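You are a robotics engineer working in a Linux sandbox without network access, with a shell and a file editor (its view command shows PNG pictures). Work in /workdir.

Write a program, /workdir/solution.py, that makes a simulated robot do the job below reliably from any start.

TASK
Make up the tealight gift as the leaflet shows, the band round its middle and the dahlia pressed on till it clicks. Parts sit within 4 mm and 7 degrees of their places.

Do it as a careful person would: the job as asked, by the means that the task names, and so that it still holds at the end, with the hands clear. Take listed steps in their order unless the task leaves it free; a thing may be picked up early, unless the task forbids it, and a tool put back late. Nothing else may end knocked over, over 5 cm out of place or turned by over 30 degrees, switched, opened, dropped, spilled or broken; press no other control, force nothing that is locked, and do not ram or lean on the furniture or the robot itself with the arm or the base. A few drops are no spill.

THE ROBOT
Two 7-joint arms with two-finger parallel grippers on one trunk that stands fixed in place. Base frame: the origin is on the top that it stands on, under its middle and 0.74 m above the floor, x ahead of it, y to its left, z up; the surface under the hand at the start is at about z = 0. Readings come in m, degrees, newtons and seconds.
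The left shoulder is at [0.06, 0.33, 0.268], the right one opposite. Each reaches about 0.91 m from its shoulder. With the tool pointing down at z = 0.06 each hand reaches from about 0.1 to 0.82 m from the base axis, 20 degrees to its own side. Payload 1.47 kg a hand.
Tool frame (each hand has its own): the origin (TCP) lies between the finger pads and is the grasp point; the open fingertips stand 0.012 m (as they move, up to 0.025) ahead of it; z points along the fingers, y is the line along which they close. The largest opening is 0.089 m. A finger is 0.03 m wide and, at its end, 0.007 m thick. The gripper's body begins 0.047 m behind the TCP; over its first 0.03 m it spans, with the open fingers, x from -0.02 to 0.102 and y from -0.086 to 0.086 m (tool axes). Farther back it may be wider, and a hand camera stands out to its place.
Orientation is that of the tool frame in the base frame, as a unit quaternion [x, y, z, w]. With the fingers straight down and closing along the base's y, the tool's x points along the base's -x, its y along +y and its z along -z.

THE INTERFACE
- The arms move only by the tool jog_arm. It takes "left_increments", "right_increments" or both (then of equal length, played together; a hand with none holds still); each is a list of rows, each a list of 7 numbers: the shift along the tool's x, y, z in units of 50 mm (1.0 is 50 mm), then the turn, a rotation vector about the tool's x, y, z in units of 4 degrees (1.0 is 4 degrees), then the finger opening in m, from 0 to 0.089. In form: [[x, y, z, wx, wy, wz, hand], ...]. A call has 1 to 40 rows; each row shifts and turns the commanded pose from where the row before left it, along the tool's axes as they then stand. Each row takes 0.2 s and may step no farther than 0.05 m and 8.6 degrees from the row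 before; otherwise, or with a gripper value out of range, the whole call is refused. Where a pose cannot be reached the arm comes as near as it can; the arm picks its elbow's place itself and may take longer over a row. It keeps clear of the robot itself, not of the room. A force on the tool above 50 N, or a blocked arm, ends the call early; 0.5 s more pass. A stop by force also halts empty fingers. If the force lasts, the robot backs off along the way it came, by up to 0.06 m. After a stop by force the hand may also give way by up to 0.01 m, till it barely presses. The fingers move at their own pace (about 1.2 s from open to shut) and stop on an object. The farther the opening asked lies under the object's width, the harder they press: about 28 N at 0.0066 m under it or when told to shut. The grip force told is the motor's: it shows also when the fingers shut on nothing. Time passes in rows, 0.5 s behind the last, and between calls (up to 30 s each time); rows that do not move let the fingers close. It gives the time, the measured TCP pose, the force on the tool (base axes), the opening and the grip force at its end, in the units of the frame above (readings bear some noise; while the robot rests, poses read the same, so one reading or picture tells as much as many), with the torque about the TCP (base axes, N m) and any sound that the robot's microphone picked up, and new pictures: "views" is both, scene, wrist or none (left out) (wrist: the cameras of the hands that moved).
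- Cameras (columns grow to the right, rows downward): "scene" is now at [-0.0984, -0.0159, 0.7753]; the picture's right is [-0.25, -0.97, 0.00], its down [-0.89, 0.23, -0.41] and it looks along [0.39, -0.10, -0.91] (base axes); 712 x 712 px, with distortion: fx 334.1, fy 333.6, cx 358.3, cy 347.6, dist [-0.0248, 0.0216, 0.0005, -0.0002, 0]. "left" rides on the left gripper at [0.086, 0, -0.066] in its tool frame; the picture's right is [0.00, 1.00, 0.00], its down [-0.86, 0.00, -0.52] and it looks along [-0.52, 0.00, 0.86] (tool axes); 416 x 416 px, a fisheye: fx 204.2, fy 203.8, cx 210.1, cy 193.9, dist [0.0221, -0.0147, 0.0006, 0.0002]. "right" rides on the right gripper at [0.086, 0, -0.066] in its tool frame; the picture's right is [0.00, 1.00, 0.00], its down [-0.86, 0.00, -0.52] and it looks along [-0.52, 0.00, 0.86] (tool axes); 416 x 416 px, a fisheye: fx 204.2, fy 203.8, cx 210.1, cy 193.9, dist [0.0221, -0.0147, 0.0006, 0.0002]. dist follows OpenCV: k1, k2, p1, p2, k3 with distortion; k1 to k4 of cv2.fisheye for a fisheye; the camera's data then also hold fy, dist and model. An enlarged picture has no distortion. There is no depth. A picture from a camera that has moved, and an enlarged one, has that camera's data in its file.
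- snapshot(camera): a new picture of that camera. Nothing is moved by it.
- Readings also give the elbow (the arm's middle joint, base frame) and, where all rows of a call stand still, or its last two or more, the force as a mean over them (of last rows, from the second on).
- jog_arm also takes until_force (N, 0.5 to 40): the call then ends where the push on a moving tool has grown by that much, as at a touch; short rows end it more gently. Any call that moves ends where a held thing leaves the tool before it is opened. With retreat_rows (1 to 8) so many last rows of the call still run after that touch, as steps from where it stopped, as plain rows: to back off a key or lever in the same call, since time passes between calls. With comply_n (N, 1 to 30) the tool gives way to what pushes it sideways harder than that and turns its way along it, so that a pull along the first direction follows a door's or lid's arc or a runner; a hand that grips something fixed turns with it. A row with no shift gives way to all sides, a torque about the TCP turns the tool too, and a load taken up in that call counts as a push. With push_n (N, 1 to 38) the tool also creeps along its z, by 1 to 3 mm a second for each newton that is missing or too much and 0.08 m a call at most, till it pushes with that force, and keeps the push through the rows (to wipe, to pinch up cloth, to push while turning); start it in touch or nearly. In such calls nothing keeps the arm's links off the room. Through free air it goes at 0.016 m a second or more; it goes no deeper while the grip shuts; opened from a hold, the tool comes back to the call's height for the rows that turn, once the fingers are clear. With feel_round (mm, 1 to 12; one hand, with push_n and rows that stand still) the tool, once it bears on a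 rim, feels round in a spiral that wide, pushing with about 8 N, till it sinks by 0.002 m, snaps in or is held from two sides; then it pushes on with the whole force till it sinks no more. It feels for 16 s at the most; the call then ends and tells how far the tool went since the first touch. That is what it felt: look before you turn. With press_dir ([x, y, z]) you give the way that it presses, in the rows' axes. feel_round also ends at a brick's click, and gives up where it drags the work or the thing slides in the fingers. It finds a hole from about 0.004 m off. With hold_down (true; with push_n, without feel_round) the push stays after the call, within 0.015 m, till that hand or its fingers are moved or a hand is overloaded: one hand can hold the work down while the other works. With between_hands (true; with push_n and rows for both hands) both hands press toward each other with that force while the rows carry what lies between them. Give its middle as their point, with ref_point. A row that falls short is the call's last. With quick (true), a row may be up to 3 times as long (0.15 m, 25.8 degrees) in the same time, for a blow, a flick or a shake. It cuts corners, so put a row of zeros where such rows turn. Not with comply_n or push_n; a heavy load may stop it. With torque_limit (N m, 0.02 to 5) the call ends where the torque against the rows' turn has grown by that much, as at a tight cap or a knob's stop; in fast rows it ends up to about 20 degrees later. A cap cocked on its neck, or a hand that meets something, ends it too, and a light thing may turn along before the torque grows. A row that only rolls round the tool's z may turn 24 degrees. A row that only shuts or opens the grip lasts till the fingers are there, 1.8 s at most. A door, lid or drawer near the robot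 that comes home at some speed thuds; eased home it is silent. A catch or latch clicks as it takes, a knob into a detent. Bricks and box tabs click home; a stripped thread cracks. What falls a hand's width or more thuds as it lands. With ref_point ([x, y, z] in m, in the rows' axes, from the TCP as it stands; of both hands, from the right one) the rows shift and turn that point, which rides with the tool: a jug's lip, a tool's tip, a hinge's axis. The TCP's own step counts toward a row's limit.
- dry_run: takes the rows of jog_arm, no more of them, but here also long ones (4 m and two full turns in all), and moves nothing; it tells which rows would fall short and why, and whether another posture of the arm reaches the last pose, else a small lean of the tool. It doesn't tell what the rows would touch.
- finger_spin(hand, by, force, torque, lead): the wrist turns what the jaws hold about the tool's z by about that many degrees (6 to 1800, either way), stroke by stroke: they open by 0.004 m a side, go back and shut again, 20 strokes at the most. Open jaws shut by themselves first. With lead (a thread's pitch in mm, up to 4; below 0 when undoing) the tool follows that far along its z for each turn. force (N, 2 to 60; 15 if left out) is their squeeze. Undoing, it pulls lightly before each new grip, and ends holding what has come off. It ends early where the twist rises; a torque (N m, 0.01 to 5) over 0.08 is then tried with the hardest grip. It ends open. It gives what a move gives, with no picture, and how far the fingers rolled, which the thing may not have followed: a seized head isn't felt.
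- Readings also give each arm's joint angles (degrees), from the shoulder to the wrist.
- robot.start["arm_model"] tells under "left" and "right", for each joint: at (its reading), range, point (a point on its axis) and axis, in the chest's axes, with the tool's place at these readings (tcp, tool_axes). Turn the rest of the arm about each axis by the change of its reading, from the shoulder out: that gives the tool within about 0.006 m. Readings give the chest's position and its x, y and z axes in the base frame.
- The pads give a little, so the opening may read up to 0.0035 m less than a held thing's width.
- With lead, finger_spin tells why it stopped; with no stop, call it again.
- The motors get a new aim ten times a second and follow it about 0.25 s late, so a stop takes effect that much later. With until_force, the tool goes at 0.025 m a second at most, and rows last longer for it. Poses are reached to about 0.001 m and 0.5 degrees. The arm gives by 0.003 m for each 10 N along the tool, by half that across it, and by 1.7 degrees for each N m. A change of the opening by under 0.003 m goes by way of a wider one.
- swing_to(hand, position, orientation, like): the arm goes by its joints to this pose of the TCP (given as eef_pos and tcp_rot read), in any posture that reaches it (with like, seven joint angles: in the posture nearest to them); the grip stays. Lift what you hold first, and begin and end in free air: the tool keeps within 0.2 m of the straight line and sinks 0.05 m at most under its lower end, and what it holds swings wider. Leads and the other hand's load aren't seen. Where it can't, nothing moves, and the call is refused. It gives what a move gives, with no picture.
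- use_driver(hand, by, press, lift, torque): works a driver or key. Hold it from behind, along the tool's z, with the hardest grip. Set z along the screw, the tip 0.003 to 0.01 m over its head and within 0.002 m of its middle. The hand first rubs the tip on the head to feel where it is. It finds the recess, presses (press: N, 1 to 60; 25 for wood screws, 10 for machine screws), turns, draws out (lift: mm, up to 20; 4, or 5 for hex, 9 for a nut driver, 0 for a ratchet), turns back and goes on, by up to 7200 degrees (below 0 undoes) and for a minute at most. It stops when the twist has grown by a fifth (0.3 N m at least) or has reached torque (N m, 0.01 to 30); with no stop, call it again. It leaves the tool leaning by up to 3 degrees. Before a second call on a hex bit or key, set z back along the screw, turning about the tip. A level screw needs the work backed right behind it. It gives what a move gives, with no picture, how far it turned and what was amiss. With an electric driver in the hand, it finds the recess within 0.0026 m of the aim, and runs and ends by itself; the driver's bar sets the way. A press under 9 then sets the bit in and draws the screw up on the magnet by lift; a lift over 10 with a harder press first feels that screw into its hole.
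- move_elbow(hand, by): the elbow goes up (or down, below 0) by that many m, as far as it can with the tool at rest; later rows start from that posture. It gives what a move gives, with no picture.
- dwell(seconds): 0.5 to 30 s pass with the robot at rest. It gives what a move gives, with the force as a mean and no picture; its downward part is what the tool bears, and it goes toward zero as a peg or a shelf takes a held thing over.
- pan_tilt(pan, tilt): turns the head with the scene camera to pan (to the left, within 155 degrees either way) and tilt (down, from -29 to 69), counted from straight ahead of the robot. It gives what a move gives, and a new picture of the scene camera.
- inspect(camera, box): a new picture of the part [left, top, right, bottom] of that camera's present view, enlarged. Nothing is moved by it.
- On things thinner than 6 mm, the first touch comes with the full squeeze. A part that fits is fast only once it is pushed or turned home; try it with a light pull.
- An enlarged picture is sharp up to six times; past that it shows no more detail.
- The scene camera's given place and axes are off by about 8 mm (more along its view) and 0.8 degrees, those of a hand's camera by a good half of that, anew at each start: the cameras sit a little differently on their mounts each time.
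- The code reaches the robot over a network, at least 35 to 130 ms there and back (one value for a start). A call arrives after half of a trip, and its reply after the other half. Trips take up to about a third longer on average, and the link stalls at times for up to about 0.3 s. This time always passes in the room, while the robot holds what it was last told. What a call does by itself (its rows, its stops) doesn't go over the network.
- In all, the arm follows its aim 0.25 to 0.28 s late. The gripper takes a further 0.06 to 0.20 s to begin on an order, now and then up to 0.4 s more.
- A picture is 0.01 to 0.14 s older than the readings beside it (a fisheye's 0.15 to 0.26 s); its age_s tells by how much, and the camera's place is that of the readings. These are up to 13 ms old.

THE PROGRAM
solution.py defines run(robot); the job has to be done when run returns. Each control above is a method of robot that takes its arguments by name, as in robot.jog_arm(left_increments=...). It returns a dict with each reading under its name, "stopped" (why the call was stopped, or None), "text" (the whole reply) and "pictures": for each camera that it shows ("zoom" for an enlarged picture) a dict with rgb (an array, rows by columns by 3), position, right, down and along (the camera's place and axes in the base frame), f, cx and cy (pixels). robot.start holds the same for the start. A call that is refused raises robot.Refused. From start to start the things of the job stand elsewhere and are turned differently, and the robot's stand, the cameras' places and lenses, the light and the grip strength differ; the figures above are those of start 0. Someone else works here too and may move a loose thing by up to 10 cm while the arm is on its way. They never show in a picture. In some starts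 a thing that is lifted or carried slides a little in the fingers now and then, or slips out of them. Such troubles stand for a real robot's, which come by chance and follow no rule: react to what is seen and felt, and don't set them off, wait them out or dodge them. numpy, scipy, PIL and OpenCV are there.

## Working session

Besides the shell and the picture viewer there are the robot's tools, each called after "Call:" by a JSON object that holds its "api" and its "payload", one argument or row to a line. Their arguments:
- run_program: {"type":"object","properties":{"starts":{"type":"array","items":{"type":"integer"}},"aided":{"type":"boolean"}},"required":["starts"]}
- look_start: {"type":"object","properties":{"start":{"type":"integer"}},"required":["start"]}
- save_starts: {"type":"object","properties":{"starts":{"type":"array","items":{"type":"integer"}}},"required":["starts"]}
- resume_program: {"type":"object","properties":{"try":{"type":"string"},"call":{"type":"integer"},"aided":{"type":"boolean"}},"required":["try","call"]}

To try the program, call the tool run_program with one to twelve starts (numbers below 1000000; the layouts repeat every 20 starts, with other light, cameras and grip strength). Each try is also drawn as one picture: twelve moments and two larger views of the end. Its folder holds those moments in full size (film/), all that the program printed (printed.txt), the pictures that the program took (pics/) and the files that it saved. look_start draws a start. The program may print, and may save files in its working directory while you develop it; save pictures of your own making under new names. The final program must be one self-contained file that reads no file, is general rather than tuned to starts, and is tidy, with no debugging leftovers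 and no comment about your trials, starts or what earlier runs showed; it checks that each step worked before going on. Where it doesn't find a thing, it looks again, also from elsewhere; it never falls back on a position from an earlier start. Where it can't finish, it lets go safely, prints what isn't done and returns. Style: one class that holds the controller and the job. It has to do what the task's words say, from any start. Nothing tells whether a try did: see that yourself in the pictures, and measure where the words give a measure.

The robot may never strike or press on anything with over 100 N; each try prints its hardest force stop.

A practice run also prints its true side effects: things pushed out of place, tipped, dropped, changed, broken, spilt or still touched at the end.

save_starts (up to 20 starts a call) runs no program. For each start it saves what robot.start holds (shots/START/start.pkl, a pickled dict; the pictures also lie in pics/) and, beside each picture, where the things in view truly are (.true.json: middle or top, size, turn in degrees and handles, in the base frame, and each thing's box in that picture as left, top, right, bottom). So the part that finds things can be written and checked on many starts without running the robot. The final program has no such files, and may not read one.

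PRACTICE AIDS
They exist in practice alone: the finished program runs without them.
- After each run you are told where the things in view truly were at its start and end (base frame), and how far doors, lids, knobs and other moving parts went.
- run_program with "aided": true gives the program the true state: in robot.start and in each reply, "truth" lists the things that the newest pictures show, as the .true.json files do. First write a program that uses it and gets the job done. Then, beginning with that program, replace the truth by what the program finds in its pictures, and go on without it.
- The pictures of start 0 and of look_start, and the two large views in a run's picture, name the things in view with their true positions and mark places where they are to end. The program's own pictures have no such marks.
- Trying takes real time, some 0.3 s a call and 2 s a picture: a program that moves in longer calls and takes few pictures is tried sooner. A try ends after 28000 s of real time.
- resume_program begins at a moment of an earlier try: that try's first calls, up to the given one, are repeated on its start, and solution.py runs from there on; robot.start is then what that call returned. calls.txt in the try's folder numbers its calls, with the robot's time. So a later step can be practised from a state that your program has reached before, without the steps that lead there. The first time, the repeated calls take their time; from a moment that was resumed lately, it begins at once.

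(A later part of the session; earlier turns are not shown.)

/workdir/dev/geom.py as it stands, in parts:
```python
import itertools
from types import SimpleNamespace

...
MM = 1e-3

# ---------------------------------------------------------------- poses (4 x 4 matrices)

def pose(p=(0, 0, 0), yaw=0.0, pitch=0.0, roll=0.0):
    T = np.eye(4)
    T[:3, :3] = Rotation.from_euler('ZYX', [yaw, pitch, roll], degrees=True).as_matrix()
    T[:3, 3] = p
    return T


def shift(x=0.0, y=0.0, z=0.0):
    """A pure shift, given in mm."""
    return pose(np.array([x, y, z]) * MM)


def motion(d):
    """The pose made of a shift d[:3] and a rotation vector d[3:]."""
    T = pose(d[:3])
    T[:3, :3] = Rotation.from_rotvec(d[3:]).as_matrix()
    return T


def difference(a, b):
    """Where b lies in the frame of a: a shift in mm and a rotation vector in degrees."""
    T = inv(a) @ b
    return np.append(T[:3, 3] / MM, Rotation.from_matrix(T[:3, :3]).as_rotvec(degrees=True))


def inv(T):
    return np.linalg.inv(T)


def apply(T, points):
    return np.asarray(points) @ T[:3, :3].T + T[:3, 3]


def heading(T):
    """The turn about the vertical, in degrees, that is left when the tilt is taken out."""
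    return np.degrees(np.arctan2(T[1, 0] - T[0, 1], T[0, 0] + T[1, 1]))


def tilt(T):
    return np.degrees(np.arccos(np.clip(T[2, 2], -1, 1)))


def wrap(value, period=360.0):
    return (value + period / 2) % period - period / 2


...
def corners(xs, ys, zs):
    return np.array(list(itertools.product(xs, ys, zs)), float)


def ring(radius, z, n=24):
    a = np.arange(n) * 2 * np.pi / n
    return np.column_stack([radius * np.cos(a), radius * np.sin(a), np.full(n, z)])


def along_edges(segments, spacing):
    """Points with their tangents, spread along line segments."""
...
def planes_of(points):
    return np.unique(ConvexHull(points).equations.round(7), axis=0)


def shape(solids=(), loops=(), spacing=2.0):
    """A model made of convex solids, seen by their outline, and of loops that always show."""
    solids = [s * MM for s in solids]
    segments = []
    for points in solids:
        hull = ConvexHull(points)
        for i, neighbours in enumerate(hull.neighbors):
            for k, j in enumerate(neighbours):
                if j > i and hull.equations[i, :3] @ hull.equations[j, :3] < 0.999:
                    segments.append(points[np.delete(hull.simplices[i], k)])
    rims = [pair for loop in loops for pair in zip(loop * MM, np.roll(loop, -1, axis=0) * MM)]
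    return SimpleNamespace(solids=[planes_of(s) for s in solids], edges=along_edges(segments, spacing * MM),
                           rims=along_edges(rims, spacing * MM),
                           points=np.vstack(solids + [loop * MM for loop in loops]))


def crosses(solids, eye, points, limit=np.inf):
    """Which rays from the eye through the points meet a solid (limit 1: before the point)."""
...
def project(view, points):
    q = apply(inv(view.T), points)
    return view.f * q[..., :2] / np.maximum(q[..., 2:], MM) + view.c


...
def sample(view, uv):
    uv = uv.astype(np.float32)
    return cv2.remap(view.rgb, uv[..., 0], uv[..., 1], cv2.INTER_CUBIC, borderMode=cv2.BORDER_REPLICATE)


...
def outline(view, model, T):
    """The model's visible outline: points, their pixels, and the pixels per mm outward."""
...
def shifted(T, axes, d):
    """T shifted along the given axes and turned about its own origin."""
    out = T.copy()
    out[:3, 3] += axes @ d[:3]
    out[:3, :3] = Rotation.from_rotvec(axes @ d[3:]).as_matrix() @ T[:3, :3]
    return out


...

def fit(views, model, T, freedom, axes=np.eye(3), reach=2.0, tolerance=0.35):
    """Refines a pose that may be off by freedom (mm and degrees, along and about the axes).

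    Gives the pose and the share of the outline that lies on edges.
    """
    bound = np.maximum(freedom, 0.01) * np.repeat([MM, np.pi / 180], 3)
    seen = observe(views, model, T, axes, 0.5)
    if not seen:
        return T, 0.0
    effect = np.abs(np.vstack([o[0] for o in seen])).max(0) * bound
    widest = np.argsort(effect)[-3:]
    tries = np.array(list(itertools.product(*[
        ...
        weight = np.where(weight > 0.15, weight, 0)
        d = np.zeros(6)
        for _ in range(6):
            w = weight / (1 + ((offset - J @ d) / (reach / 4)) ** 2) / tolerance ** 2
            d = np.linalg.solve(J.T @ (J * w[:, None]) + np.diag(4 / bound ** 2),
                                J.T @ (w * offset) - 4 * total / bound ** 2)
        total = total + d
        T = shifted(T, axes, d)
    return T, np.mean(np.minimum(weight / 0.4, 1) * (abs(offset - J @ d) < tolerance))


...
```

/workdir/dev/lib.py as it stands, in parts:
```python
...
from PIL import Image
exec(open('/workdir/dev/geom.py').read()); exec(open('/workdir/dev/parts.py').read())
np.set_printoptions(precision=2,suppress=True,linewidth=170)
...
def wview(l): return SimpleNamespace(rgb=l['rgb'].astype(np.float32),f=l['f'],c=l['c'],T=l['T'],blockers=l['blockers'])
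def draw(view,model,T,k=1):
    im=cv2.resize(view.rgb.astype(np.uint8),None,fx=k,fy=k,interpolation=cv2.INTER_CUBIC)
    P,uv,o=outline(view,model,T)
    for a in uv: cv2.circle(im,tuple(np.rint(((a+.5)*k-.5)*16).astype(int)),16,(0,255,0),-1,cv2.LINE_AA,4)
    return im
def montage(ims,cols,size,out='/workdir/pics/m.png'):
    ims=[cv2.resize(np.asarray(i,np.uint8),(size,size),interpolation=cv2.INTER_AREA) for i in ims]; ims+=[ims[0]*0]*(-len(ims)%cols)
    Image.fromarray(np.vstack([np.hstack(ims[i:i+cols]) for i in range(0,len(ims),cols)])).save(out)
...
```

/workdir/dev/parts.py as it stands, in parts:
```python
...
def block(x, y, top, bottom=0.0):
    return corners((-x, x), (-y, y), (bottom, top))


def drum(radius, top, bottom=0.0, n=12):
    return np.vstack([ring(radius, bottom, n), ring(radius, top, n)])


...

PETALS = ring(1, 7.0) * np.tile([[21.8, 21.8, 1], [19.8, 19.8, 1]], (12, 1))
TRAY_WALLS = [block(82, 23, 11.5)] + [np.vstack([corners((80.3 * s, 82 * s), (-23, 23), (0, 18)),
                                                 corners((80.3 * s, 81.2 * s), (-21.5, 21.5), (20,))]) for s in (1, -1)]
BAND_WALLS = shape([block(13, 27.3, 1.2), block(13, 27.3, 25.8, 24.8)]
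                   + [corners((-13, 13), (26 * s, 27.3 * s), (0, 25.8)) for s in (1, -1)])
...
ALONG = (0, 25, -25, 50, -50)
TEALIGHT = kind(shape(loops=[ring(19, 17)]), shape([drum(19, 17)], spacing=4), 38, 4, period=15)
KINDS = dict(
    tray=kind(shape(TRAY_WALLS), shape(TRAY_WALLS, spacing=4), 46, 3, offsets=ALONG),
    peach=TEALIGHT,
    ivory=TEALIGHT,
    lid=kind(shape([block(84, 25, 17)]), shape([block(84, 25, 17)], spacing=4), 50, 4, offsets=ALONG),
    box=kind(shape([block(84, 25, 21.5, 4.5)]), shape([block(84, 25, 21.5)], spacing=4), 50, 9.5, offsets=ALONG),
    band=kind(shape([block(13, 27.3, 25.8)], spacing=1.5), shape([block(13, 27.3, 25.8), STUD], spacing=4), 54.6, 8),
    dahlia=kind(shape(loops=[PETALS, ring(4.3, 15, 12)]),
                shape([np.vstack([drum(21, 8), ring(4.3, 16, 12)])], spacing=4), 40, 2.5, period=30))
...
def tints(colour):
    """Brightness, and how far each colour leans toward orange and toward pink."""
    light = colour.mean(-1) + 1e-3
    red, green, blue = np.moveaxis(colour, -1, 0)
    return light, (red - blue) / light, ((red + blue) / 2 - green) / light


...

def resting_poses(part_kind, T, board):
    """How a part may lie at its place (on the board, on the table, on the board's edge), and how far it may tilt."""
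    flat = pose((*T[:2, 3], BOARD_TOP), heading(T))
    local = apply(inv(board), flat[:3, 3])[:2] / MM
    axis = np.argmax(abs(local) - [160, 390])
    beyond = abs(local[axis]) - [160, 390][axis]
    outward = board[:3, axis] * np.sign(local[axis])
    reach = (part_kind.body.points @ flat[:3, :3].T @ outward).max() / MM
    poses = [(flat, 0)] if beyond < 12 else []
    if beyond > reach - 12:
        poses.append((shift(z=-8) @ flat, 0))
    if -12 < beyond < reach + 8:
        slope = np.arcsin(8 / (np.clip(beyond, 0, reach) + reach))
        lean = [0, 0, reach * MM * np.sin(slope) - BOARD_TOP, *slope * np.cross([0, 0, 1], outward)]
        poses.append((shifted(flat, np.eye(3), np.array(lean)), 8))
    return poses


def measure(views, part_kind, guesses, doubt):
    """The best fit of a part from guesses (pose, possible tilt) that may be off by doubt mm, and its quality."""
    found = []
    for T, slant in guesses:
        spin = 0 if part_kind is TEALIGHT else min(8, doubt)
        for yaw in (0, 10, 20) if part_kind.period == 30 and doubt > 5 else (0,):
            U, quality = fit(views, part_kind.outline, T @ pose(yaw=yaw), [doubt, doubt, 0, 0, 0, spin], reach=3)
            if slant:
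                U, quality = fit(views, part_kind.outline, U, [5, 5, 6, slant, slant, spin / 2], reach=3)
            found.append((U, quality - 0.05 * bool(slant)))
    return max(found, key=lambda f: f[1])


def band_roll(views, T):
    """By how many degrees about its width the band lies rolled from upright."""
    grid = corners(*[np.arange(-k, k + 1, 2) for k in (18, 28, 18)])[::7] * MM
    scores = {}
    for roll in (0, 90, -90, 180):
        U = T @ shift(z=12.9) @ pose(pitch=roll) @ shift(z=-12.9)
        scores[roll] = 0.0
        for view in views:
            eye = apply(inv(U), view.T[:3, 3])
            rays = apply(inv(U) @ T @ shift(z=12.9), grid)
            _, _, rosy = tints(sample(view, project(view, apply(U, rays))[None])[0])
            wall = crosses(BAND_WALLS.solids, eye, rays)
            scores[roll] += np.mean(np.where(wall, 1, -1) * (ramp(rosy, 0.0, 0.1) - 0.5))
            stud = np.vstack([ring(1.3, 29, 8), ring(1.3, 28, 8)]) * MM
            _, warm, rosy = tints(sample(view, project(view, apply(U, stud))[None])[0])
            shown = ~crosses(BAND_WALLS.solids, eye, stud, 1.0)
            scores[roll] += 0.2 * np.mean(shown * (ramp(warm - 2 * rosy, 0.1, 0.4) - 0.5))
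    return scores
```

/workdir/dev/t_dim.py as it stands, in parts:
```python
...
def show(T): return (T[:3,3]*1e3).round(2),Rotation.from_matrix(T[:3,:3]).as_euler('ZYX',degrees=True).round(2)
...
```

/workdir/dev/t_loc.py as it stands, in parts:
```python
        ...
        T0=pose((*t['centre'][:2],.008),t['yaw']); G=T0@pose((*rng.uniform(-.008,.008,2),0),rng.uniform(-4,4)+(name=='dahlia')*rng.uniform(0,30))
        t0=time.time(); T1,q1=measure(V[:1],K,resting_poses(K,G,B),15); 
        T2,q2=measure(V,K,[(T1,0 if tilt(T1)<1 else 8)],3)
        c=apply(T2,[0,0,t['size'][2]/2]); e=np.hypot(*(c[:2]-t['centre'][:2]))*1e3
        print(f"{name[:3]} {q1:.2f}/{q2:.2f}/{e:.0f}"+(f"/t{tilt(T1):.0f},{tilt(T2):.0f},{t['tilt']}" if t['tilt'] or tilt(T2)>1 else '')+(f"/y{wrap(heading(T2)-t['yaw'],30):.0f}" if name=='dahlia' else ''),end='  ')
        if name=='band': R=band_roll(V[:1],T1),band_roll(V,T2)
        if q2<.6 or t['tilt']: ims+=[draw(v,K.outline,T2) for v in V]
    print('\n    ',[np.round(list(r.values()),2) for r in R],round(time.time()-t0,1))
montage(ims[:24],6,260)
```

View /workdir/pics/m.png

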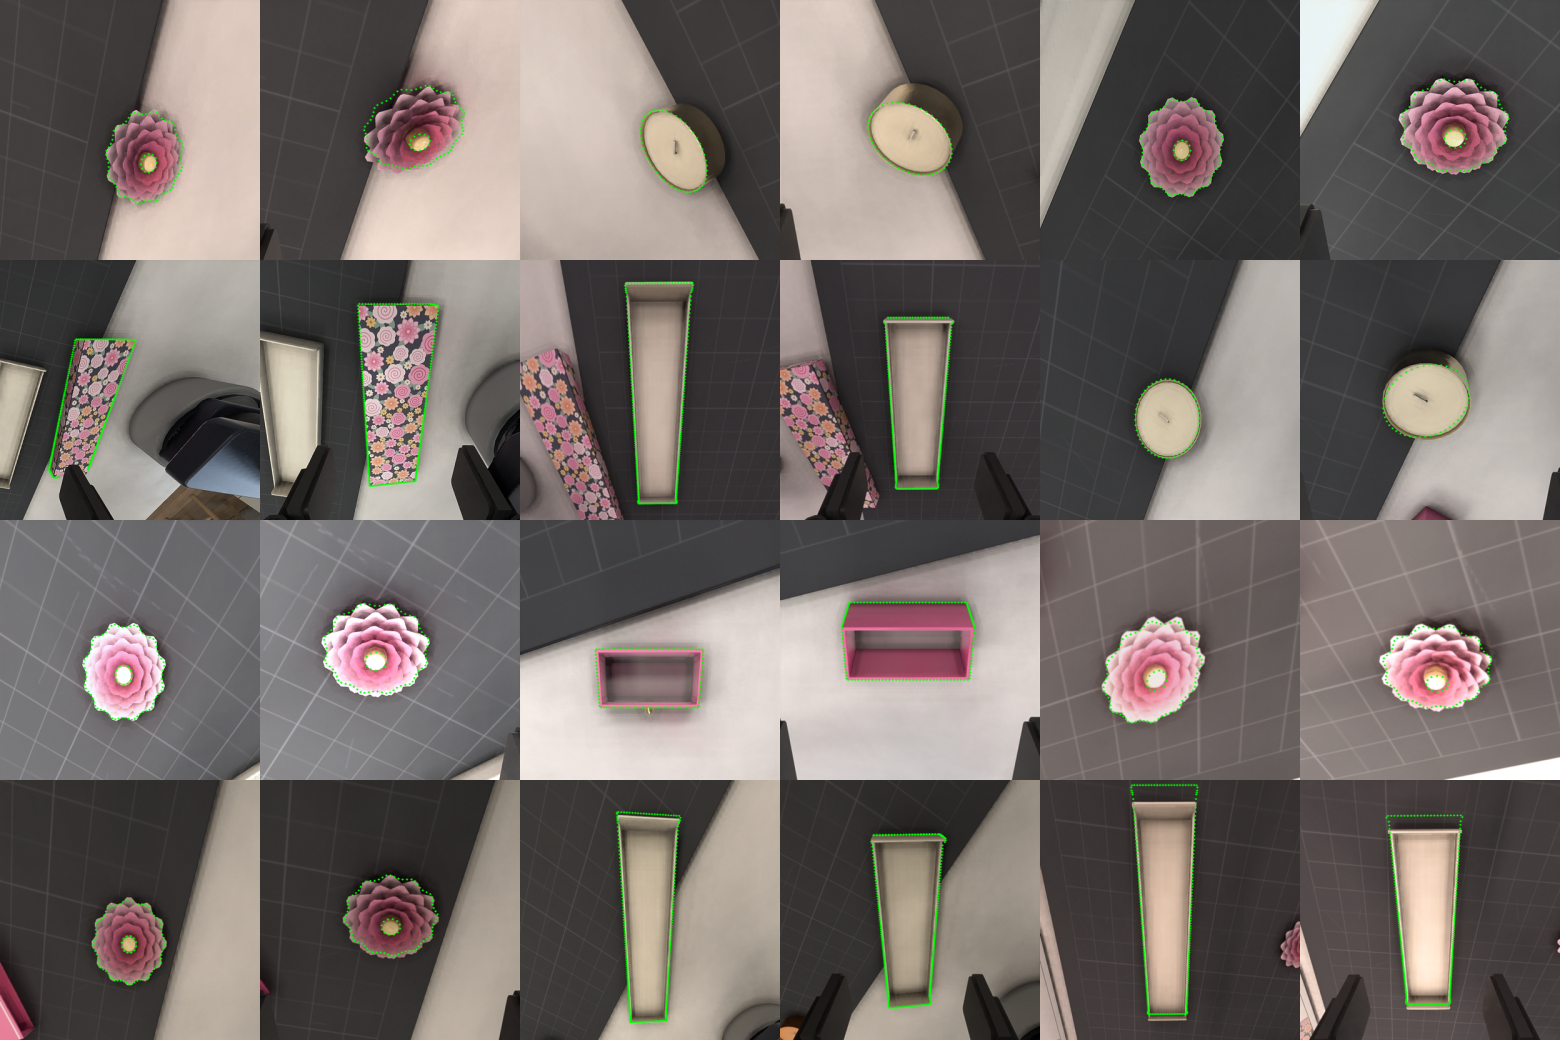

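```bash
cd /workdir; python3 - <<'E'
s=open('dev/geom.py').read()
s=s.replace("""    return T, np.mean(np.minimum(weight / 0.4, 1) * (abs(offset - J @ d) < tolerance))
""","""    agree = np.minimum(weight / 0.4, 1) * (abs(offset - J @ d) < tolerance)
    return T, min(np.average(agree, weights=J[:, k] ** 2 + 1e-3) for k in (0, 1))
""").replace("Gives the pose and the share of the outline that lies on edges.","Gives the pose and the share of the outline that lies on edges, in the worse of the first two axes.")
s=s.replace("reach=2.0, tolerance=0.35","reach=3.0, tolerance=0.5")
open('dev/geom.py','w').write(s)
E
cat > dev/t_dah.py <<'E'
exec(open('dev/lib.py').read())
from scipy.optimize import minimize
D=[]
for f in sorted(glob.glob('runs/014*')+glob.glob('runs/016*')):
    L=[l for l in pickle.load(open(f+'/log.pkl','rb')) if l['tag']=='part' and 'dahlia' in l['thing']['name']]
    t=L[0]['thing']
    if not t['tilt']:
        V=[wview(l) for l in L]; T=pose((*t['centre'][:2],.008),t['yaw']); D.append((V,T))
ims=[]
for V,T in D[:3]:
    for v in V:
        uv=project(v,apply(T,[0,0,.008])); r=int(v.f*0.028/np.linalg.norm(v.T[:3,3]-T[:3,3])); u=uv.astype(int)
        ims.append(cv2.resize(cv2.getRectSubPix(v.rgb,(2*r,2*r),tuple(uv)).astype(np.uint8),(420,420),interpolation=cv2.INTER_CUBIC))
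montage(ims,3,420)
# silhouette radius against angle, on several planes, for each view
for V,T in D[:8]:
    T,q=fit(V,shape(loops=[ring(4.3,15,12)],spacing=1),T,[2,2,0,0,0,0])
    a=np.radians(np.arange(0,360,2.5)); R=np.arange(16,26,.1)
    out=[]
    for z in (0,2,4,6,8):
        P=np.stack([R*np.cos(a)[:,None],R*np.sin(a)[:,None],z+0*R*a[:,None]],-1)*MM
        rr=[]
        for v in V:
            c=sample(v,project(v,apply(T,P))).mean(2); g=gaussian_filter1d(c,2,axis=1,order=1); bg=np.median(c[:,-5:])
            rr.append(R[len(R)-1-np.argmax((c>bg*1.25+3)[:,::-1],axis=1)])
        rr=np.array(rr); out.append(np.median(rr.reshape(2,12,12),axis=(0,1)) if z==6 else 0); 
        print(z,np.round(rr[:,::12].std(),2),np.round(rr[:,6::12].std(),2),end=' | ')
    print('\n',out[3])
E
python3 dev/t_dah.py
```

```text
0 2.49 2.49 | 2 1.95 2.22 | 4 1.3 1.75 | 6 0.69 1.31 | 8 0.3 1.38 | 
 [22.25 22.05 21.85 21.15 20.55 20.25 20.2  20.1  20.4  21.05 21.65 22.1 ]
0 2.72 2.56 | 2 2.11 2.23 | 4 1.49 1.85 | 6 0.79 1.36 | 8 0.27 1.41 | 
 [22.2  22.2  21.65 21.   20.4  20.1  20.1  20.2  20.45 21.2  21.85 22.25]
0 3.36 3.33 | 2 3.27 3.18 | 4 2.33 2.64 | 6 1.25 2.04 | 8 0.22 1.54 | 
 [22.4  22.45 22.05 21.45 21.55 20.95 20.45 20.55 20.85 21.45 21.75 21.9 ]
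0 2.73 2.56 | 2 2.26 2.5 | 4 1.57 2.16 | 6 0.73 1.76 | 8 0.22 0.99 | 
 [22.35 22.35 22.   21.45 20.65 20.25 20.3  20.25 20.5  21.2  21.9  22.25]
0 1.96 2.37 | 2 1.42 2.14 | 4 0.8 1.74 | 6 0.27 1.54 | 8 0.5 0.55 | 
 [22.4  22.3  21.8  21.3  20.65 20.2  20.15 20.15 20.5  21.15 21.9  22.35]
0 2.54 2.51 | 2 1.92 2.18 | 4 1.31 1.72 | 6 0.67 1.27 | 8 0.25 0.87 | 
 [22.35 22.15 21.75 21.05 20.5  20.2  20.15 20.25 20.75 21.4  22.   22.3 ]
0 2.03 2.41 | 2 1.53 2.19 | 4 1.1 2.35 | 6 0.68 1.82 | 8 0.64 1.57 | 
 [22.2  22.1  21.8  21.15 20.6  20.5  20.3  20.45 20.7  21.15 21.75 22.1 ]
0 2.22 2.49 | 2 1.68 2.06 | 4 1.02 1.57 | 6 0.44 1.14 | 8 0.35 0.69 | 
 [22.45 22.3  21.9  21.3  20.7  20.25 20.15 20.35 20.75 21.4  22.   22.35]
```

View /workdir/pics/m.png

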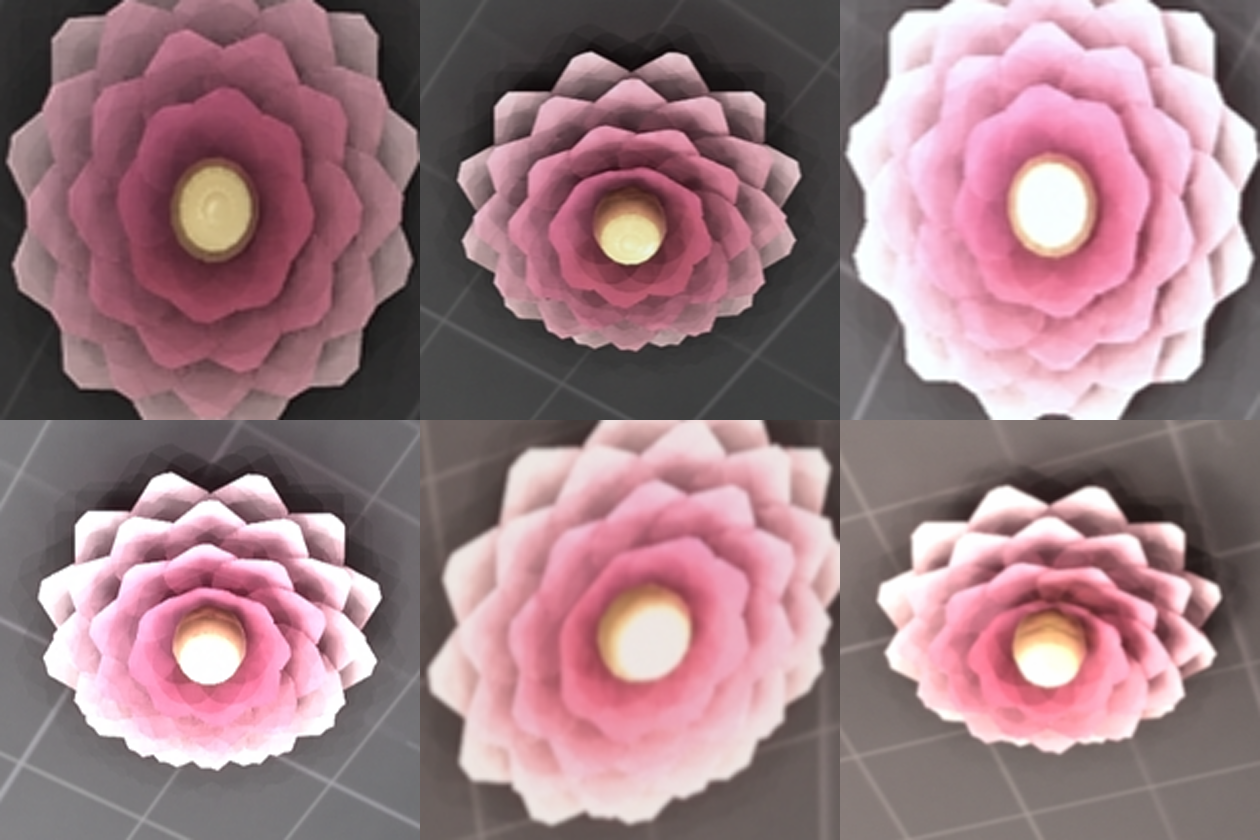

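```bash
cd /workdir; cat > dev/t_dah2.py <<'E'
exec(open('dev/t_dah.py').read().split('ims=[]')[0])
def model(p):
    a,rt,zt,rv,zv,rk,zk=p
    P=np.vstack([apply(pose(yaw=k),[[rt,-a,zt],[rt,a,zt],[rv*np.cos(np.pi/12),rv*np.sin(np.pi/12),zv]]) for k in range(0,360,30)])
    return shape(loops=[P,ring(rk,zk,12)])
def score(p):
    M=model(p); return np.mean([fit([v],M,T,[1.5,1.5,0,0,0,2],reach=1.2,tolerance=.3)[1] for V,T in D[:6] for v in V])
p=np.array([.7,22.1,7.5,19.3,3.5,4.3,15]); best=score(p); print(best)
for step in (1,.5):
    for k,d in enumerate([.3,.3,.6,.4,1,.3,.6]):
        for s in(1,-1):
            while True:
                q=p.copy(); q[k]+=s*d*step; v=score(q)
                if v>best: p,best=q,v
                else: break
    print(p,best)
M=model(p); ims=[]
for V,T in D:
    r=[fit([v],M,T,[2,2,0,0,0,2]) for v in V]; print([(difference(T,U)[[0,1,5]],round(float(q),2)) for U,q in r]); ims+=[draw(v,M,U) for v,(U,q) in zip(V,r)]
montage(ims[:6],3,420)
E
time python3 dev/t_dah2.py
```

```text
0.41024620483367163
[ 1.6 22.1  7.5 19.7  6.5  4.6 13.2] 0.7836053827434218
[ 1.6 22.1  7.5 19.3  8.   4.6 13.2] 0.8939554790850902
[(array([-0.23, -0.29,  0.06]), 0.97), (array([-0.24,  0.2 ,  0.18]), 0.9)]
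[(array([-0.25, -0.35, -0.2 ]), 0.98), (array([-0.02,  0.17, -0.22]), 0.89)]
[(array([-0.27,  0.66,  0.11]), 0.9), (array([-0.08,  0.  , -0.02]), 0.85)]
[(array([-0.01,  0.17,  0.21]), 0.97), (array([ 0.7 , -0.4 ,  0.12]), 0.84)]
[(array([ 0.03, -0.3 , -0.11]), 0.92), (array([-0.08, -0.06, -0.14]), 0.85)]
[(array([ 0.12,  0.55, -0.28]), 0.94), (array([ 0.52,  0.51, -0.28]), 0.89)]
[(array([ 0.06, -0.5 ,  0.14]), 0.9), (array([0.46, 0.45, 0.04]), 0.9)]
[(array([ 0.46,  0.45, -0.06]), 0.93), (array([ 0.31,  0.25, -0.  ]), 0.89)]
real	0m19.556s
user	0m16.426s
sys	0m2.194s
```

```bash
cd /workdir; python3 - <<'E'
s=open('dev/parts.py').read()
s=s.replace("PETALS = ring(1, 7.0) * np.tile([[21.8, 21.8, 1], [19.8, 19.8, 1]], (12, 1))",
"PETALS = np.vstack([apply(pose(yaw=a), [[22.1, -1.6, 7.5], [22.1, 1.6, 7.5], [18.6, 5, 8]]) for a in range(0, 360, 30)])")
s=s.replace("ring(4.3, 15, 12)]),","ring(4.6, 13.2, 12)]),")
a=s.index('def measure('); b=s.index('def band_roll')
s=s[:a]+'''def measure(views, part_kind, guesses, doubt):
    """The best fit of a part from guesses (pose, possible tilt) that may be off by doubt mm, and its quality."""
    found = []
    spin = 0 if part_kind is TEALIGHT else min(8, doubt)
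    for (T, slant), yaw in itertools.product(guesses, (0, 10, 20) if part_kind.period == 30 and doubt > 6 else (0,)):
        T = T @ pose(yaw=yaw)
        passes = [[doubt, doubt, 0, 0, 0, spin]] + [[3, 3, 4, slant, slant, spin / 3]] * bool(slant)
        for freedom in passes + [[doubt, 1.5, 2 * bool(slant), slant / 2, slant / 2, spin / 4]]:
            T, quality = fit(views, part_kind.outline, T, freedom, T[:3, :3])
        found.append((T, quality - 0.08 * bool(slant)))
    return max(found, key=lambda f: f[1])


'''+s[b:]
open('dev/parts.py','w').write(s)
s=open('dev/t_loc.py').read()
s=s.replace("T2,q2=measure(V,K,[(T1,0 if tilt(T1)<1 else 8)],3)","T2,q2=measure(V,K,resting_poses(K,T1,B),6); qw=measure(V[:1],K,resting_poses(K,G@shift(35,20),B),15)[1]")
s=s.replace('{q1:.2f}/{q2:.2f}/{e:.0f}"','{q1:.2f}/{q2:.2f}({qw:.1f})/{e:.0f}"').replace("if q2<.6 or t['tilt']","if q2<.7 or t['tilt'] or e>1.5")
open('dev/t_loc.py','w').write(s)
E
python3 dev/t_loc.py
```

```text
24 ban 0.91/0.95(0.1)/1  tra 1.00/1.00(0.1)/1  dah 0.49/0.51(0.2)/2/t0,21,30/y3  ivo 0.94/0.86(0.1)/0  pea 1.00/1.00(0.1)/0  ivo 0.85/0.58(0.1)/1/t25,26,26  pea 1.00/1.00(0.1)/0  lid 0.99/0.57(0.2)/1  
     [array([ 0.41, -0.08, -0.16,  0.31]), array([ 0.91,  0.15, -0.03,  0.71])] 0.7
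31 ban 1.00/0.65(0.0)/1  ivo 0.96/0.96(0.1)/1  dah 0.97/0.92(0.2)/0/y1  lid 0.68/0.69(0.3)/0/t9,9,8  ivo 1.00/0.99(0.0)/1  tra 0.51/0.65(0.0)/1  pea 1.00/0.92(0.0)/0  pea 1.00/0.84(0.1)/0  
     [array([ 0.26, -0.32, -0.33,  0.21]), array([ 0.65, -0.09, -0.2 ,  0.57])] 0.3
37 tra 0.93/0.95(0.2)/0  ivo 0.80/0.78(0.2)/0  pea 1.00/0.98(0.1)/1  dah 0.98/0.89(0.3)/0/y-0  lid 0.95/0.81(0.5)/0  pea 1.00/1.00(0.2)/0  ivo 1.00/0.99(0.1)/0  ban 0.97/0.98(0.1)/2/t0,0,90  
     [array([ 0.23,  0.08, -0.12,  0.33]), array([0.55, 0.35, 0.04, 0.75])] 0.5
20 ivo 1.00/1.00(0.2)/0  ivo 0.84/0.89(0.1)/0  lid 0.94/0.80(0.2)/0  pea 1.00/1.00(0.2)/0  pea 0.99/0.99(0.1)/0  dah 0.90/0.80(0.2)/1/y0  ban 1.00/0.64(0.3)/1  
     [array([ 0.33, -0.16, -0.21,  0.25]), array([ 0.73,  0.1 , -0.05,  0.62])] 0.4
22 ivo 1.00/1.00(0.1)/1  dah 0.97/0.66(0.3)/0/y0  tra 0.58/0.73(0.1)/1/t9,8,7  ban 1.00/0.65(0.1)/0  pea 1.00/1.00(0.2)/1  ivo 1.00/1.00(0.1)/0  pea 1.00/1.00(0.1)/0  lid 0.96/0.97(0.2)/1  
     [array([ 0.28, -0.35, -0.35,  0.21]), array([ 0.71, -0.08, -0.18,  0.59])] 0.5
28 lid 0.94/0.68(0.5)/0  tra 0.51/0.76(0.2)/0  dah 0.92/0.89(0.2)/0/y-0  ban 1.00/1.00(0.1)/0  ivo 0.80/0.80(0.1)/0  pea 0.97/0.85(0.1)/0  ivo 0.63/0.51(0.2)/0/t0,0,28  pea 0.81/0.88(0.2)/0/t22,23,23  
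     [array([-0.17, -0.2 , -0.2 , -0.18]), array([ 0.28, -0.07,  0.02,  0.2 ])] 0.5
29 ban 1.00/1.00(0.1)/0  tra 0.86/0.90(0.5)/0  ivo 1.00/1.00(0.1)/1  pea 1.00/0.70(0.2)/1  dah 0.94/0.91(0.2)/1/y-0  pea 1.00/1.00(0.3)/1  ivo 1.00/0.88(0.1)/0  lid 0.61/0.70(0.2)/0/t7,7,7  
     [array([0.47, 0.04, 0.14, 0.37]), array([0.97, 0.18, 0.38, 0.77])] 1.5
30 ban 0.96/0.86(0.1)/0  ivo 0.98/0.93(0.2)/0  pea 1.00/0.96(0.3)/0  dah 0.91/0.66(0.1)/0/y-0  tra 0.49/0.64(0.2)/1  pea 1.00/0.71(0.2)/2  ivo 0.69/0.69(0.1)/1/t0,23,20  
     [array([ 0.4 , -0.28, -0.28,  0.3 ]), array([ 0.88, -0.16, -0.05,  0.72])] 0.8
33 pea 1.00/1.00(0.1)/0  ivo 1.00/1.00(0.3)/1  lid 0.79/0.80(0.4)/1/t17,17,17  ivo 0.99/1.00(0.1)/1  pea 1.00/1.00(0.1)/1  dah 0.93/0.91(0.2)/1/y0  tra 0.87/0.62(0.1)/1  ban 1.00/1.00(0.1)/1  
     [array([ 0.15, -0.35, -0.33,  0.07]), array([ 0.58, -0.15, -0.23,  0.41])] 0.4
```

View /workdir/pics/m.png

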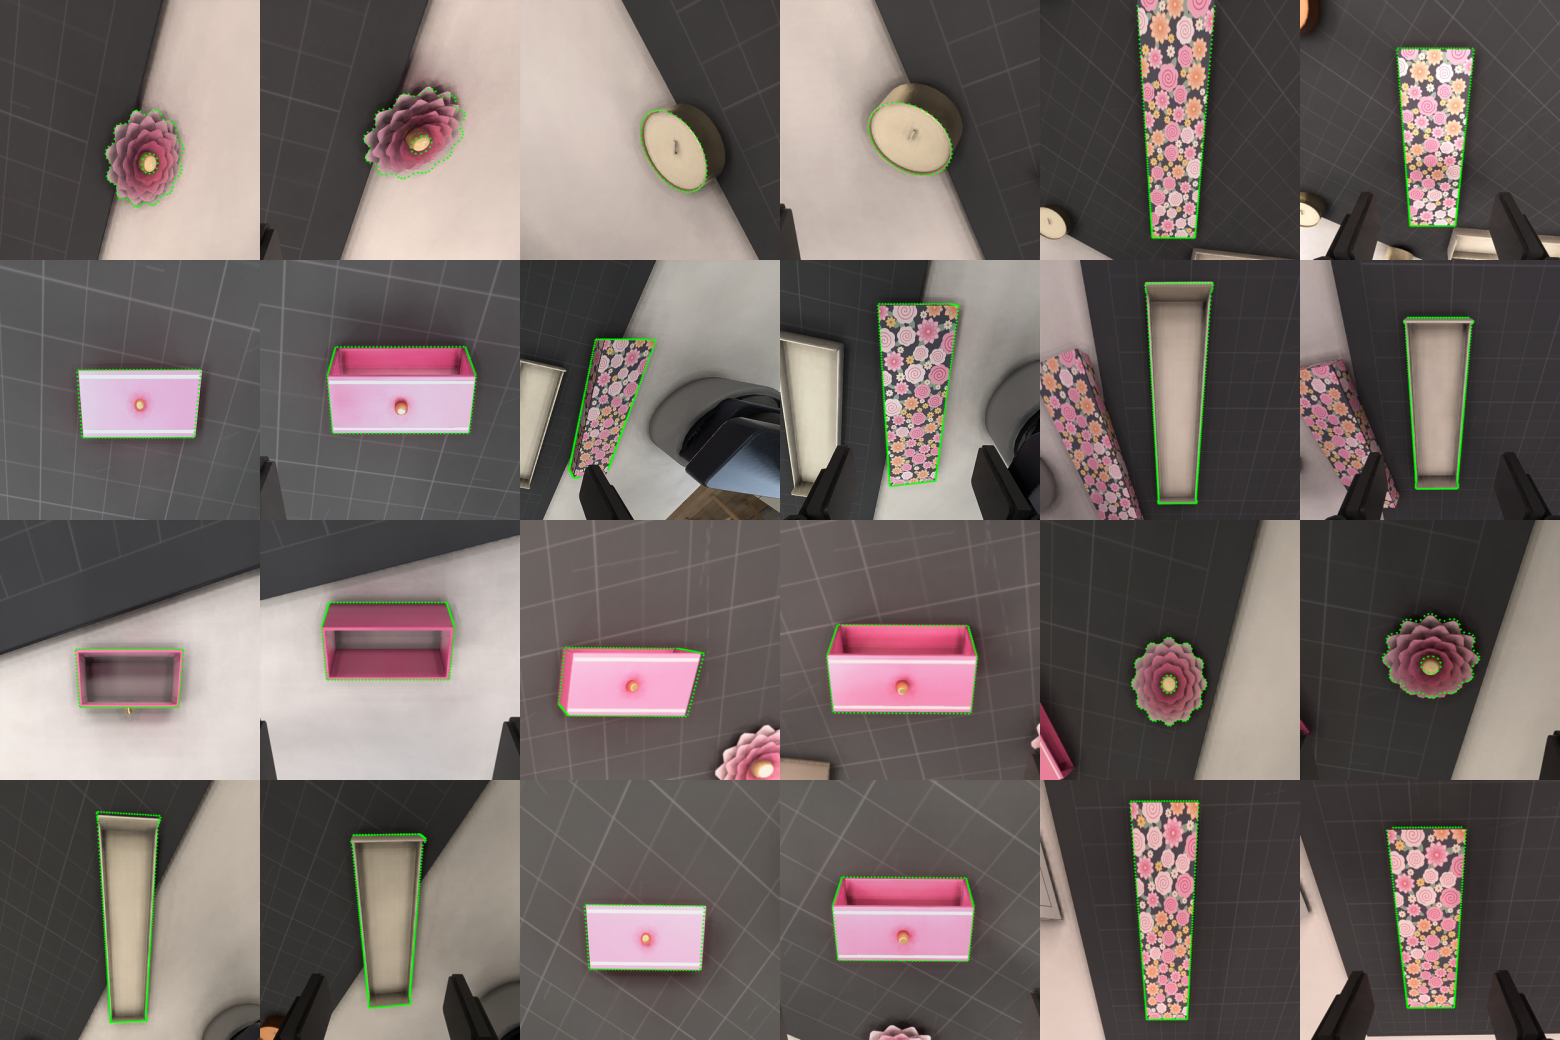

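```bash
cd /workdir; python3 - <<'E'
s=open('dev/geom.py').read()
s=s.replace("min(np.average(agree, weights=J[:, k] ** 2 + 1e-3) for k in (0, 1))","min(agree @ J[:, k] ** 2 / ((J[:, k] ** 2).sum() + 1) for k in (0, 1))")
open('dev/geom.py','w').write(s)
s=open('dev/parts.py').read()
s=s[:s.index('def band_roll')]+'''def rolled(T, angle):
    """The band's pose turned about its width, through its middle."""
    return T @ shift(z=12.9) @ pose(pitch=angle) @ shift(z=-12.9)


def band_roll(views, T):
    """By how many degrees the band lies rolled from upright, told by its golden stud; None if that doesn't show."""
    stud = np.vstack([ring(1.8, z, 8) for z in (27, 28, 29)]) * MM
    scores = {}
    for roll, view in itertools.product((0, 90, -90), views):
        U = rolled(T, roll)
        shown = stud[~crosses(KINDS['band'].outline.solids, apply(inv(U), view.T[:3, 3]), stud, 1.0)]
        if len(shown) >= 6:
            light, warm, rosy = tints(sample(view, project(view, np.array([apply(U @ shift(y=y), shown)
                                                                           for y in (0, -9, 9)]))))
            gold = np.percentile(warm - 2 * rosy, 80, axis=1)
            scores[roll] = max(scores.get(roll, 0), gold[0] - gold[1:].max())
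    return scores
'''
a=s.index('BAND_WALLS ='); b=s.index('STUD =')
s=s[:a]+s[b:]
s=s.replace("def resting_poses(part_kind, T, board):","def resting_poses(part_kind, T, board, doubt):")
s=s.replace("if beyond < 12 else","if beyond < doubt else").replace("if beyond > reach - 12:","if beyond > reach - doubt:").replace("if -12 < beyond < reach + 8:","if -doubt < beyond < reach + doubt:")
s=s.replace("poses.append((shifted(flat, np.eye(3), np.array(lean)), 8))","poses += [(shifted(flat, np.eye(3), np.array(lean) * [1, 1, 1, k, k, 1]), 8) for k in (1, 1.35)]")
open('dev/parts.py','w').write(s)
s=open('dev/t_loc.py').read()
s=s.replace("resting_poses(K,G,B),15)","resting_poses(K,G,B,12),15); T1,q1=measure(V[:1],K,resting_poses(K,T1,B,3),5)").replace("resting_poses(K,T1,B),6)","resting_poses(K,T1,B,3),5)").replace("G@shift(35,20),B)","G@shift(35,20),B,12)")
s=s.replace("[np.round(list(r.values()),2) for r in R]","[{k:round(float(v),2) for k,v in r.items()} for r in R]").replace("R=band_roll(V[:1],T1),band_roll(V,T2)","R=band_roll(V[:1],T1),band_roll(V[1:],T2)")
s=s.replace("        print(f\"{name","        (t['tilt'] or q2<.6 or tilt(T2)>1 or qw>.35) and print(f\"{name")
open('dev/t_loc.py','w').write(s)
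E
python3 dev/t_loc.py
```

```text
24 dah 0.56/0.58(0.2)/1/t21,23,30/y3  ivo 0.74/0.69(0.1)/1/t26,26,26  lid 0.99/0.57(0.2)/1  
     [{0: 1.0, -90: 0.0}, {0: 1.05, -90: 0.0}] 0.6
31 lid 0.68/0.69(0.3)/0/t9,9,8  
     [{0: 0.56, 90: 0.01, -90: 0.0}, {0: 0.64, -90: 0.0}] 0.2
37 lid 0.95/0.81(0.5)/0  ban 0.97/0.98(0.1)/2/t0,0,90  
     [{0: 0.0, 90: 0.7, -90: 0.0}, {0: 0.0, -90: 0.01}] 0.7
20 
     [{0: 0.69, 90: 0.0, -90: 0.0}, {0: 0.96, -90: 0.01}] 0.5
22 tra 0.62/0.73(0.1)/1/t10,8,7  
     [{0: 0.51, 90: 0.0, -90: 0.0}, {0: 0.97, -90: 0.0}] 0.5
28 lid 0.94/0.68(0.5)/0  ivo 0.61/0.66(0.2)/1/t0,32,28  pea 0.86/0.87(0.2)/0/t23,23,23  
     [{0: 0.34, 90: 0.0, -90: 0.0}, {0: 0.97, 90: 0.0}] 0.8
29 tra 0.86/0.90(0.5)/0  lid 0.62/0.70(0.2)/0/t7,7,7  
     [{0: 1.08, 90: 0.0}, {0: 1.14, 90: 0.0}] 1.5
30 ivo 0.81/0.61(0.1)/0/t20,20,20  
     [{0: 0.64, 90: 0.0, -90: 0.01}, {0: 0.85, 90: 0.0}] 0.7
33 lid 0.79/0.80(0.4)/1/t17,17,17  
     [{0: 0.41, 90: 0.0, -90: 0.0}, {0: 0.81, -90: 0.0}] 0.6
```

```bash
cd /workdir; python3 - <<'E'
s=open('dev/parts.py').read()
s=s.replace('''told by its golden stud; None if that doesn't show."""''','''told by where its golden stud shows or may hide."""''')
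s=s.replace('''    return scores
''','''    return max({0: 0.2, 90: 0.15, -90: 0.15, 180: 0.1, **scores}.items(), key=lambda item: item[1])[0]
''')
s=s.replace("50, 9.5, offsets=ALONG","50, 7, offsets=ALONG").replace("54.6, 8)","54.6, 6)")
open('dev/parts.py','w').write(s)
s=open('dev/geom.py').read()
s=s.replace("import itertools\n",'''"""Makes up the tealight gift: tray, peach and ivory tealights, lid, band and dahlia.

Poses are 4 x 4 matrices in metres. Plain numbers for sizes, shifts and tolerances are in mm and degrees.
"""
import heapq
import itertools
from functools import cache
''',1).replace("# ---------------------------------------------------------------- poses (4 x 4 matrices)","# ---------------------------------------------------------------- poses")
s=s.replace('''    return SimpleNamespace(solids=[planes_of(s) for s in solids], edges=along_edges(segments, spacing * MM),
                           rims=along_edges(rims, spacing * MM),
                           points=np.vstack(solids + [loop * MM for loop in loops]))
''','''    points, edges = np.vstack(solids + [loop * MM for loop in loops]), along_edges(segments, spacing * MM)
    return SimpleNamespace(solids=[planes_of(s) for s in solids], edges=edges, rims=along_edges(rims, spacing * MM),
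                           points=points, wire=np.vstack([points, edges[:, :3]]))


def solids_at(model, T):
    return [planes @ inv(T) for planes in model.solids]


def gap(a, Ta, b, Tb):
    """About how far apart two placed shapes are (below 0 where they overlap)."""
    T = inv(Tb) @ Ta
    return min((planes[:, :3] @ points.T + planes[:, 3:]).max(0).min()
               for model, points in ((b, apply(T, a.wire)), (a, apply(inv(T), b.wire))) for planes in model.solids) / MM
''')
s=s.replace('''def wrap(value''','''def distance(a, b):
    """The horizontal distance between two poses."""
    return np.linalg.norm(a[:2, 3] - b[:2, 3]) / MM


def level(T, z=None):
    return pose((*T[:2, 3], T[2, 3] if z is None else z), heading(T))


def wrap(value''')
open('dev/geom.py','w').write(s)
E
cat > dev/body.py <<'E'


# ---------------------------------------------------------------- the robot's build

DOWN = pose(pitch=180)
HALF_TURN = pose(yaw=180)
MOUNT = pose((0.0865, 0, -0.0663), pitch=-31.15) @ pose(yaw=90)
UPPER_ARM, FOREARM, WRIST_OFFSET, HAND_LENGTH = 0.2977, 0.3512, 0.076, 0.247
POLE = shape([drum(55, 800)], spacing=25)
SHOULDER = shape([drum(75, 150), drum(100, 600, 150)], spacing=25)
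TABLE = shape([block(900, 900, 0, -50)], spacing=900)
# The leaflet that leans behind the board, and the wall on the right, in the board's frame.
BACKDROP = shape([np.vstack([corners((174, 420), (-255, 255), (-8,)), corners((367, 420), (-255, 255), (257,))]),
                  corners((-400, 400), (-700, -630), (-8, 900))], spacing=25)


def fingertip(opening):
    """How far the fingertips stand ahead of the TCP."""
    return np.interp(opening, [25, 40, 55, 70, 88.6], [25, 24.1, 22, 18.8, 12.4])


def finger_solids(narrow, wide):
    tip = fingertip(narrow)
    return [np.vstack([corners((-15.5, 15.5), (s * narrow / 2, s * (wide / 2 + 7.5)), (tip,)),
                       corners((-17, 17), (s * narrow / 2, s * (wide / 2 + 25)), (tip - 60,))]) for s in (1, -1)]


@cache
def hand_shape(narrow, wide):
    """The room that a hand takes with its fingers anywhere between two openings."""
    return shape(finger_solids(narrow, wide) + [corners((-25, 105), (-86, 86), (-47, -95)), drum(50, -95, -300, 8)],
                 spacing=7)


def grasp_pose(width, height, offset, lean):
    """The tool in a part's frame, with the fingertips' lowest corner at the given height."""
    tip = fingertip(width)
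    T = DOWN @ pose(pitch=lean) @ shift(x=np.clip(0.35 * lean, -7, 7), z=-tip)
    return shift(offset, 0, height - apply(T, corners((-15, 15), (0,), (tip,)) * MM)[:, 2].min() / MM) @ T


def shoulder(hand):
    return pose((0.06, 0.33 * hand.side, 0.268))


def azimuth(hand, T):
    return np.degrees(np.arctan2(T[1, 3] - 0.33 * hand.side, T[0, 3] - 0.06))


def wrist_angle(hand, T):
    """The last joint's angle when the elbow is up."""
    return wrap(180 + hand.side * (heading(T @ DOWN) - azimuth(hand, T)))


def strain(hand, T):
    """How awkward a tool pose is for an arm: 0 when easy, infinite when out of reach."""
    arm = T[:3, 3] - HAND_LENGTH * T[:3, 2] - [0.06, 0.33 * hand.side, 0.268]
    along = arm @ T[:3, 2]
    span = np.hypot(along, np.sqrt(arm @ arm - along ** 2) - WRIST_OFFSET)
    margin, wrist = min(span - 0.141, UPPER_ARM + FOREARM - span) / MM, abs(wrist_angle(hand, T))
    return np.inf if margin < 12 or wrist > 166 else max(0, 70 - margin) + max(0, wrist - 120)


def posture(hand, T):
    """Approximate joint angles for a tool pose, with the elbow up."""
    arm = T[:3, 3] - HAND_LENGTH * T[:3, 2] - shoulder(hand)[:3, 3]
    out = np.hypot(*arm[:2])
    a, b, c = UPPER_ARM, FOREARM, np.clip(np.hypot(out - WRIST_OFFSET, arm[2]), 0.141, 0.648)
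    lift = np.degrees(np.arctan2(out - WRIST_OFFSET, arm[2]) - np.arccos((a * a + c * c - b * b) / (2 * a * c))) - 10.2
    elbow = 202.9 - np.degrees(np.arccos((a * a + b * b - c * c) / (2 * a * b)))
    bend = 180 - lift - elbow - np.degrees(np.arcsin(T[:2, 2] @ arm[:2] / out))
    return [float(angle) for angle in (-hand.side * np.degrees(np.arctan2(arm[1], arm[0])), lift, 0, elbow, 0, bend,
                                       wrist_angle(hand, T))]


def twist(hand, a, b):
    """The turn about the vertical from one tool pose to another, the way round that the wrist allows."""
    rough = hand.side * (wrist_angle(hand, b) - wrist_angle(hand, a)) + azimuth(hand, b) - azimuth(hand, a)
    return rough + wrap(heading(b @ inv(a)) - rough)


def path_length(hand, a, b, step, turn):
    """How many steps of at most the given shift and turn lead from one tool pose to another."""
    spin = twist(hand, a, b)
    angle = abs(spin) + np.linalg.norm(difference(pose(yaw=spin) @ a, b)[3:])
    return int(max(np.linalg.norm(b[:3, 3] - a[:3, 3]) / MM / step, angle / turn)) + 1


def straight_path(hand, a, b, n):
    spin = twist(hand, a, b)
    main = np.array([*(b[:3, 3] - a[:3, 3]), 0, 0, np.radians(spin)])
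    rest = np.append([0, 0, 0], np.radians(difference(pose(yaw=spin) @ a, b)[3:]))
    return [shifted(a, np.eye(3), main * k / n) @ motion(rest * k / n) for k in range(n + 1)]


def swing_path(hand, a, b, n=12):
    """About the way that the tool takes when the arm moves by its joints."""
    sweep = azimuth(hand, b) - azimuth(hand, a)
    turns = [shoulder(hand) @ pose(yaw=sweep * k / n) @ inv(shoulder(hand)) for k in range(n + 1)]
    return [turn @ T for turn, T in zip(turns, straight_path(hand, a, inv(turns[-1]) @ b, n))]


def at_least(z, T):
    return shift(z=max(0, z - T[2, 3] / MM)) @ T


def bottom(model, T):
    return apply(T, model.points)[:, 2].min() / MM
E
python3 - <<'E'
exec(open('/workdir/dev/lib.py').read()); exec(open('/workdir/dev/body.py').read())
print(MOUNT, np.array([[0,-0.8558,-0.5173,0.0865],[1,0,0,0],[0,-0.5173,0.8558,-0.0663]]))
print(grasp_pose(54.6,6,-3,-12)[:3,3]*1e3,grasp_pose(50,7,-71.5,-12)[:3,3]*1e3)
H=hand_shape(50,66); print(len(H.wire))
t=time.time(); 
for i in range(100): g=gap(hand_shape(50,50),grasp_pose(50,7,-71.5,-12),hand_shape(55,55),HALF_TURN@grasp_pose(54.6,6,-3,-12))
print(g,time.time()-t)
E
```

```text
[[ 0.   -0.86 -0.52  0.09]
 [ 1.    0.    0.    0.  ]
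 [ 0.   -0.52  0.86 -0.07]
 [ 0.    0.    0.    1.  ]] [[ 0.   -0.86 -0.52  0.09]
 [ 1.    0.    0.    0.  ]
 [ 0.   -0.52  0.86 -0.07]]
[-3.48  0.   30.69] [-72.11   0.    32.32]
692
15.300237385715668 0.07519054412841797
```

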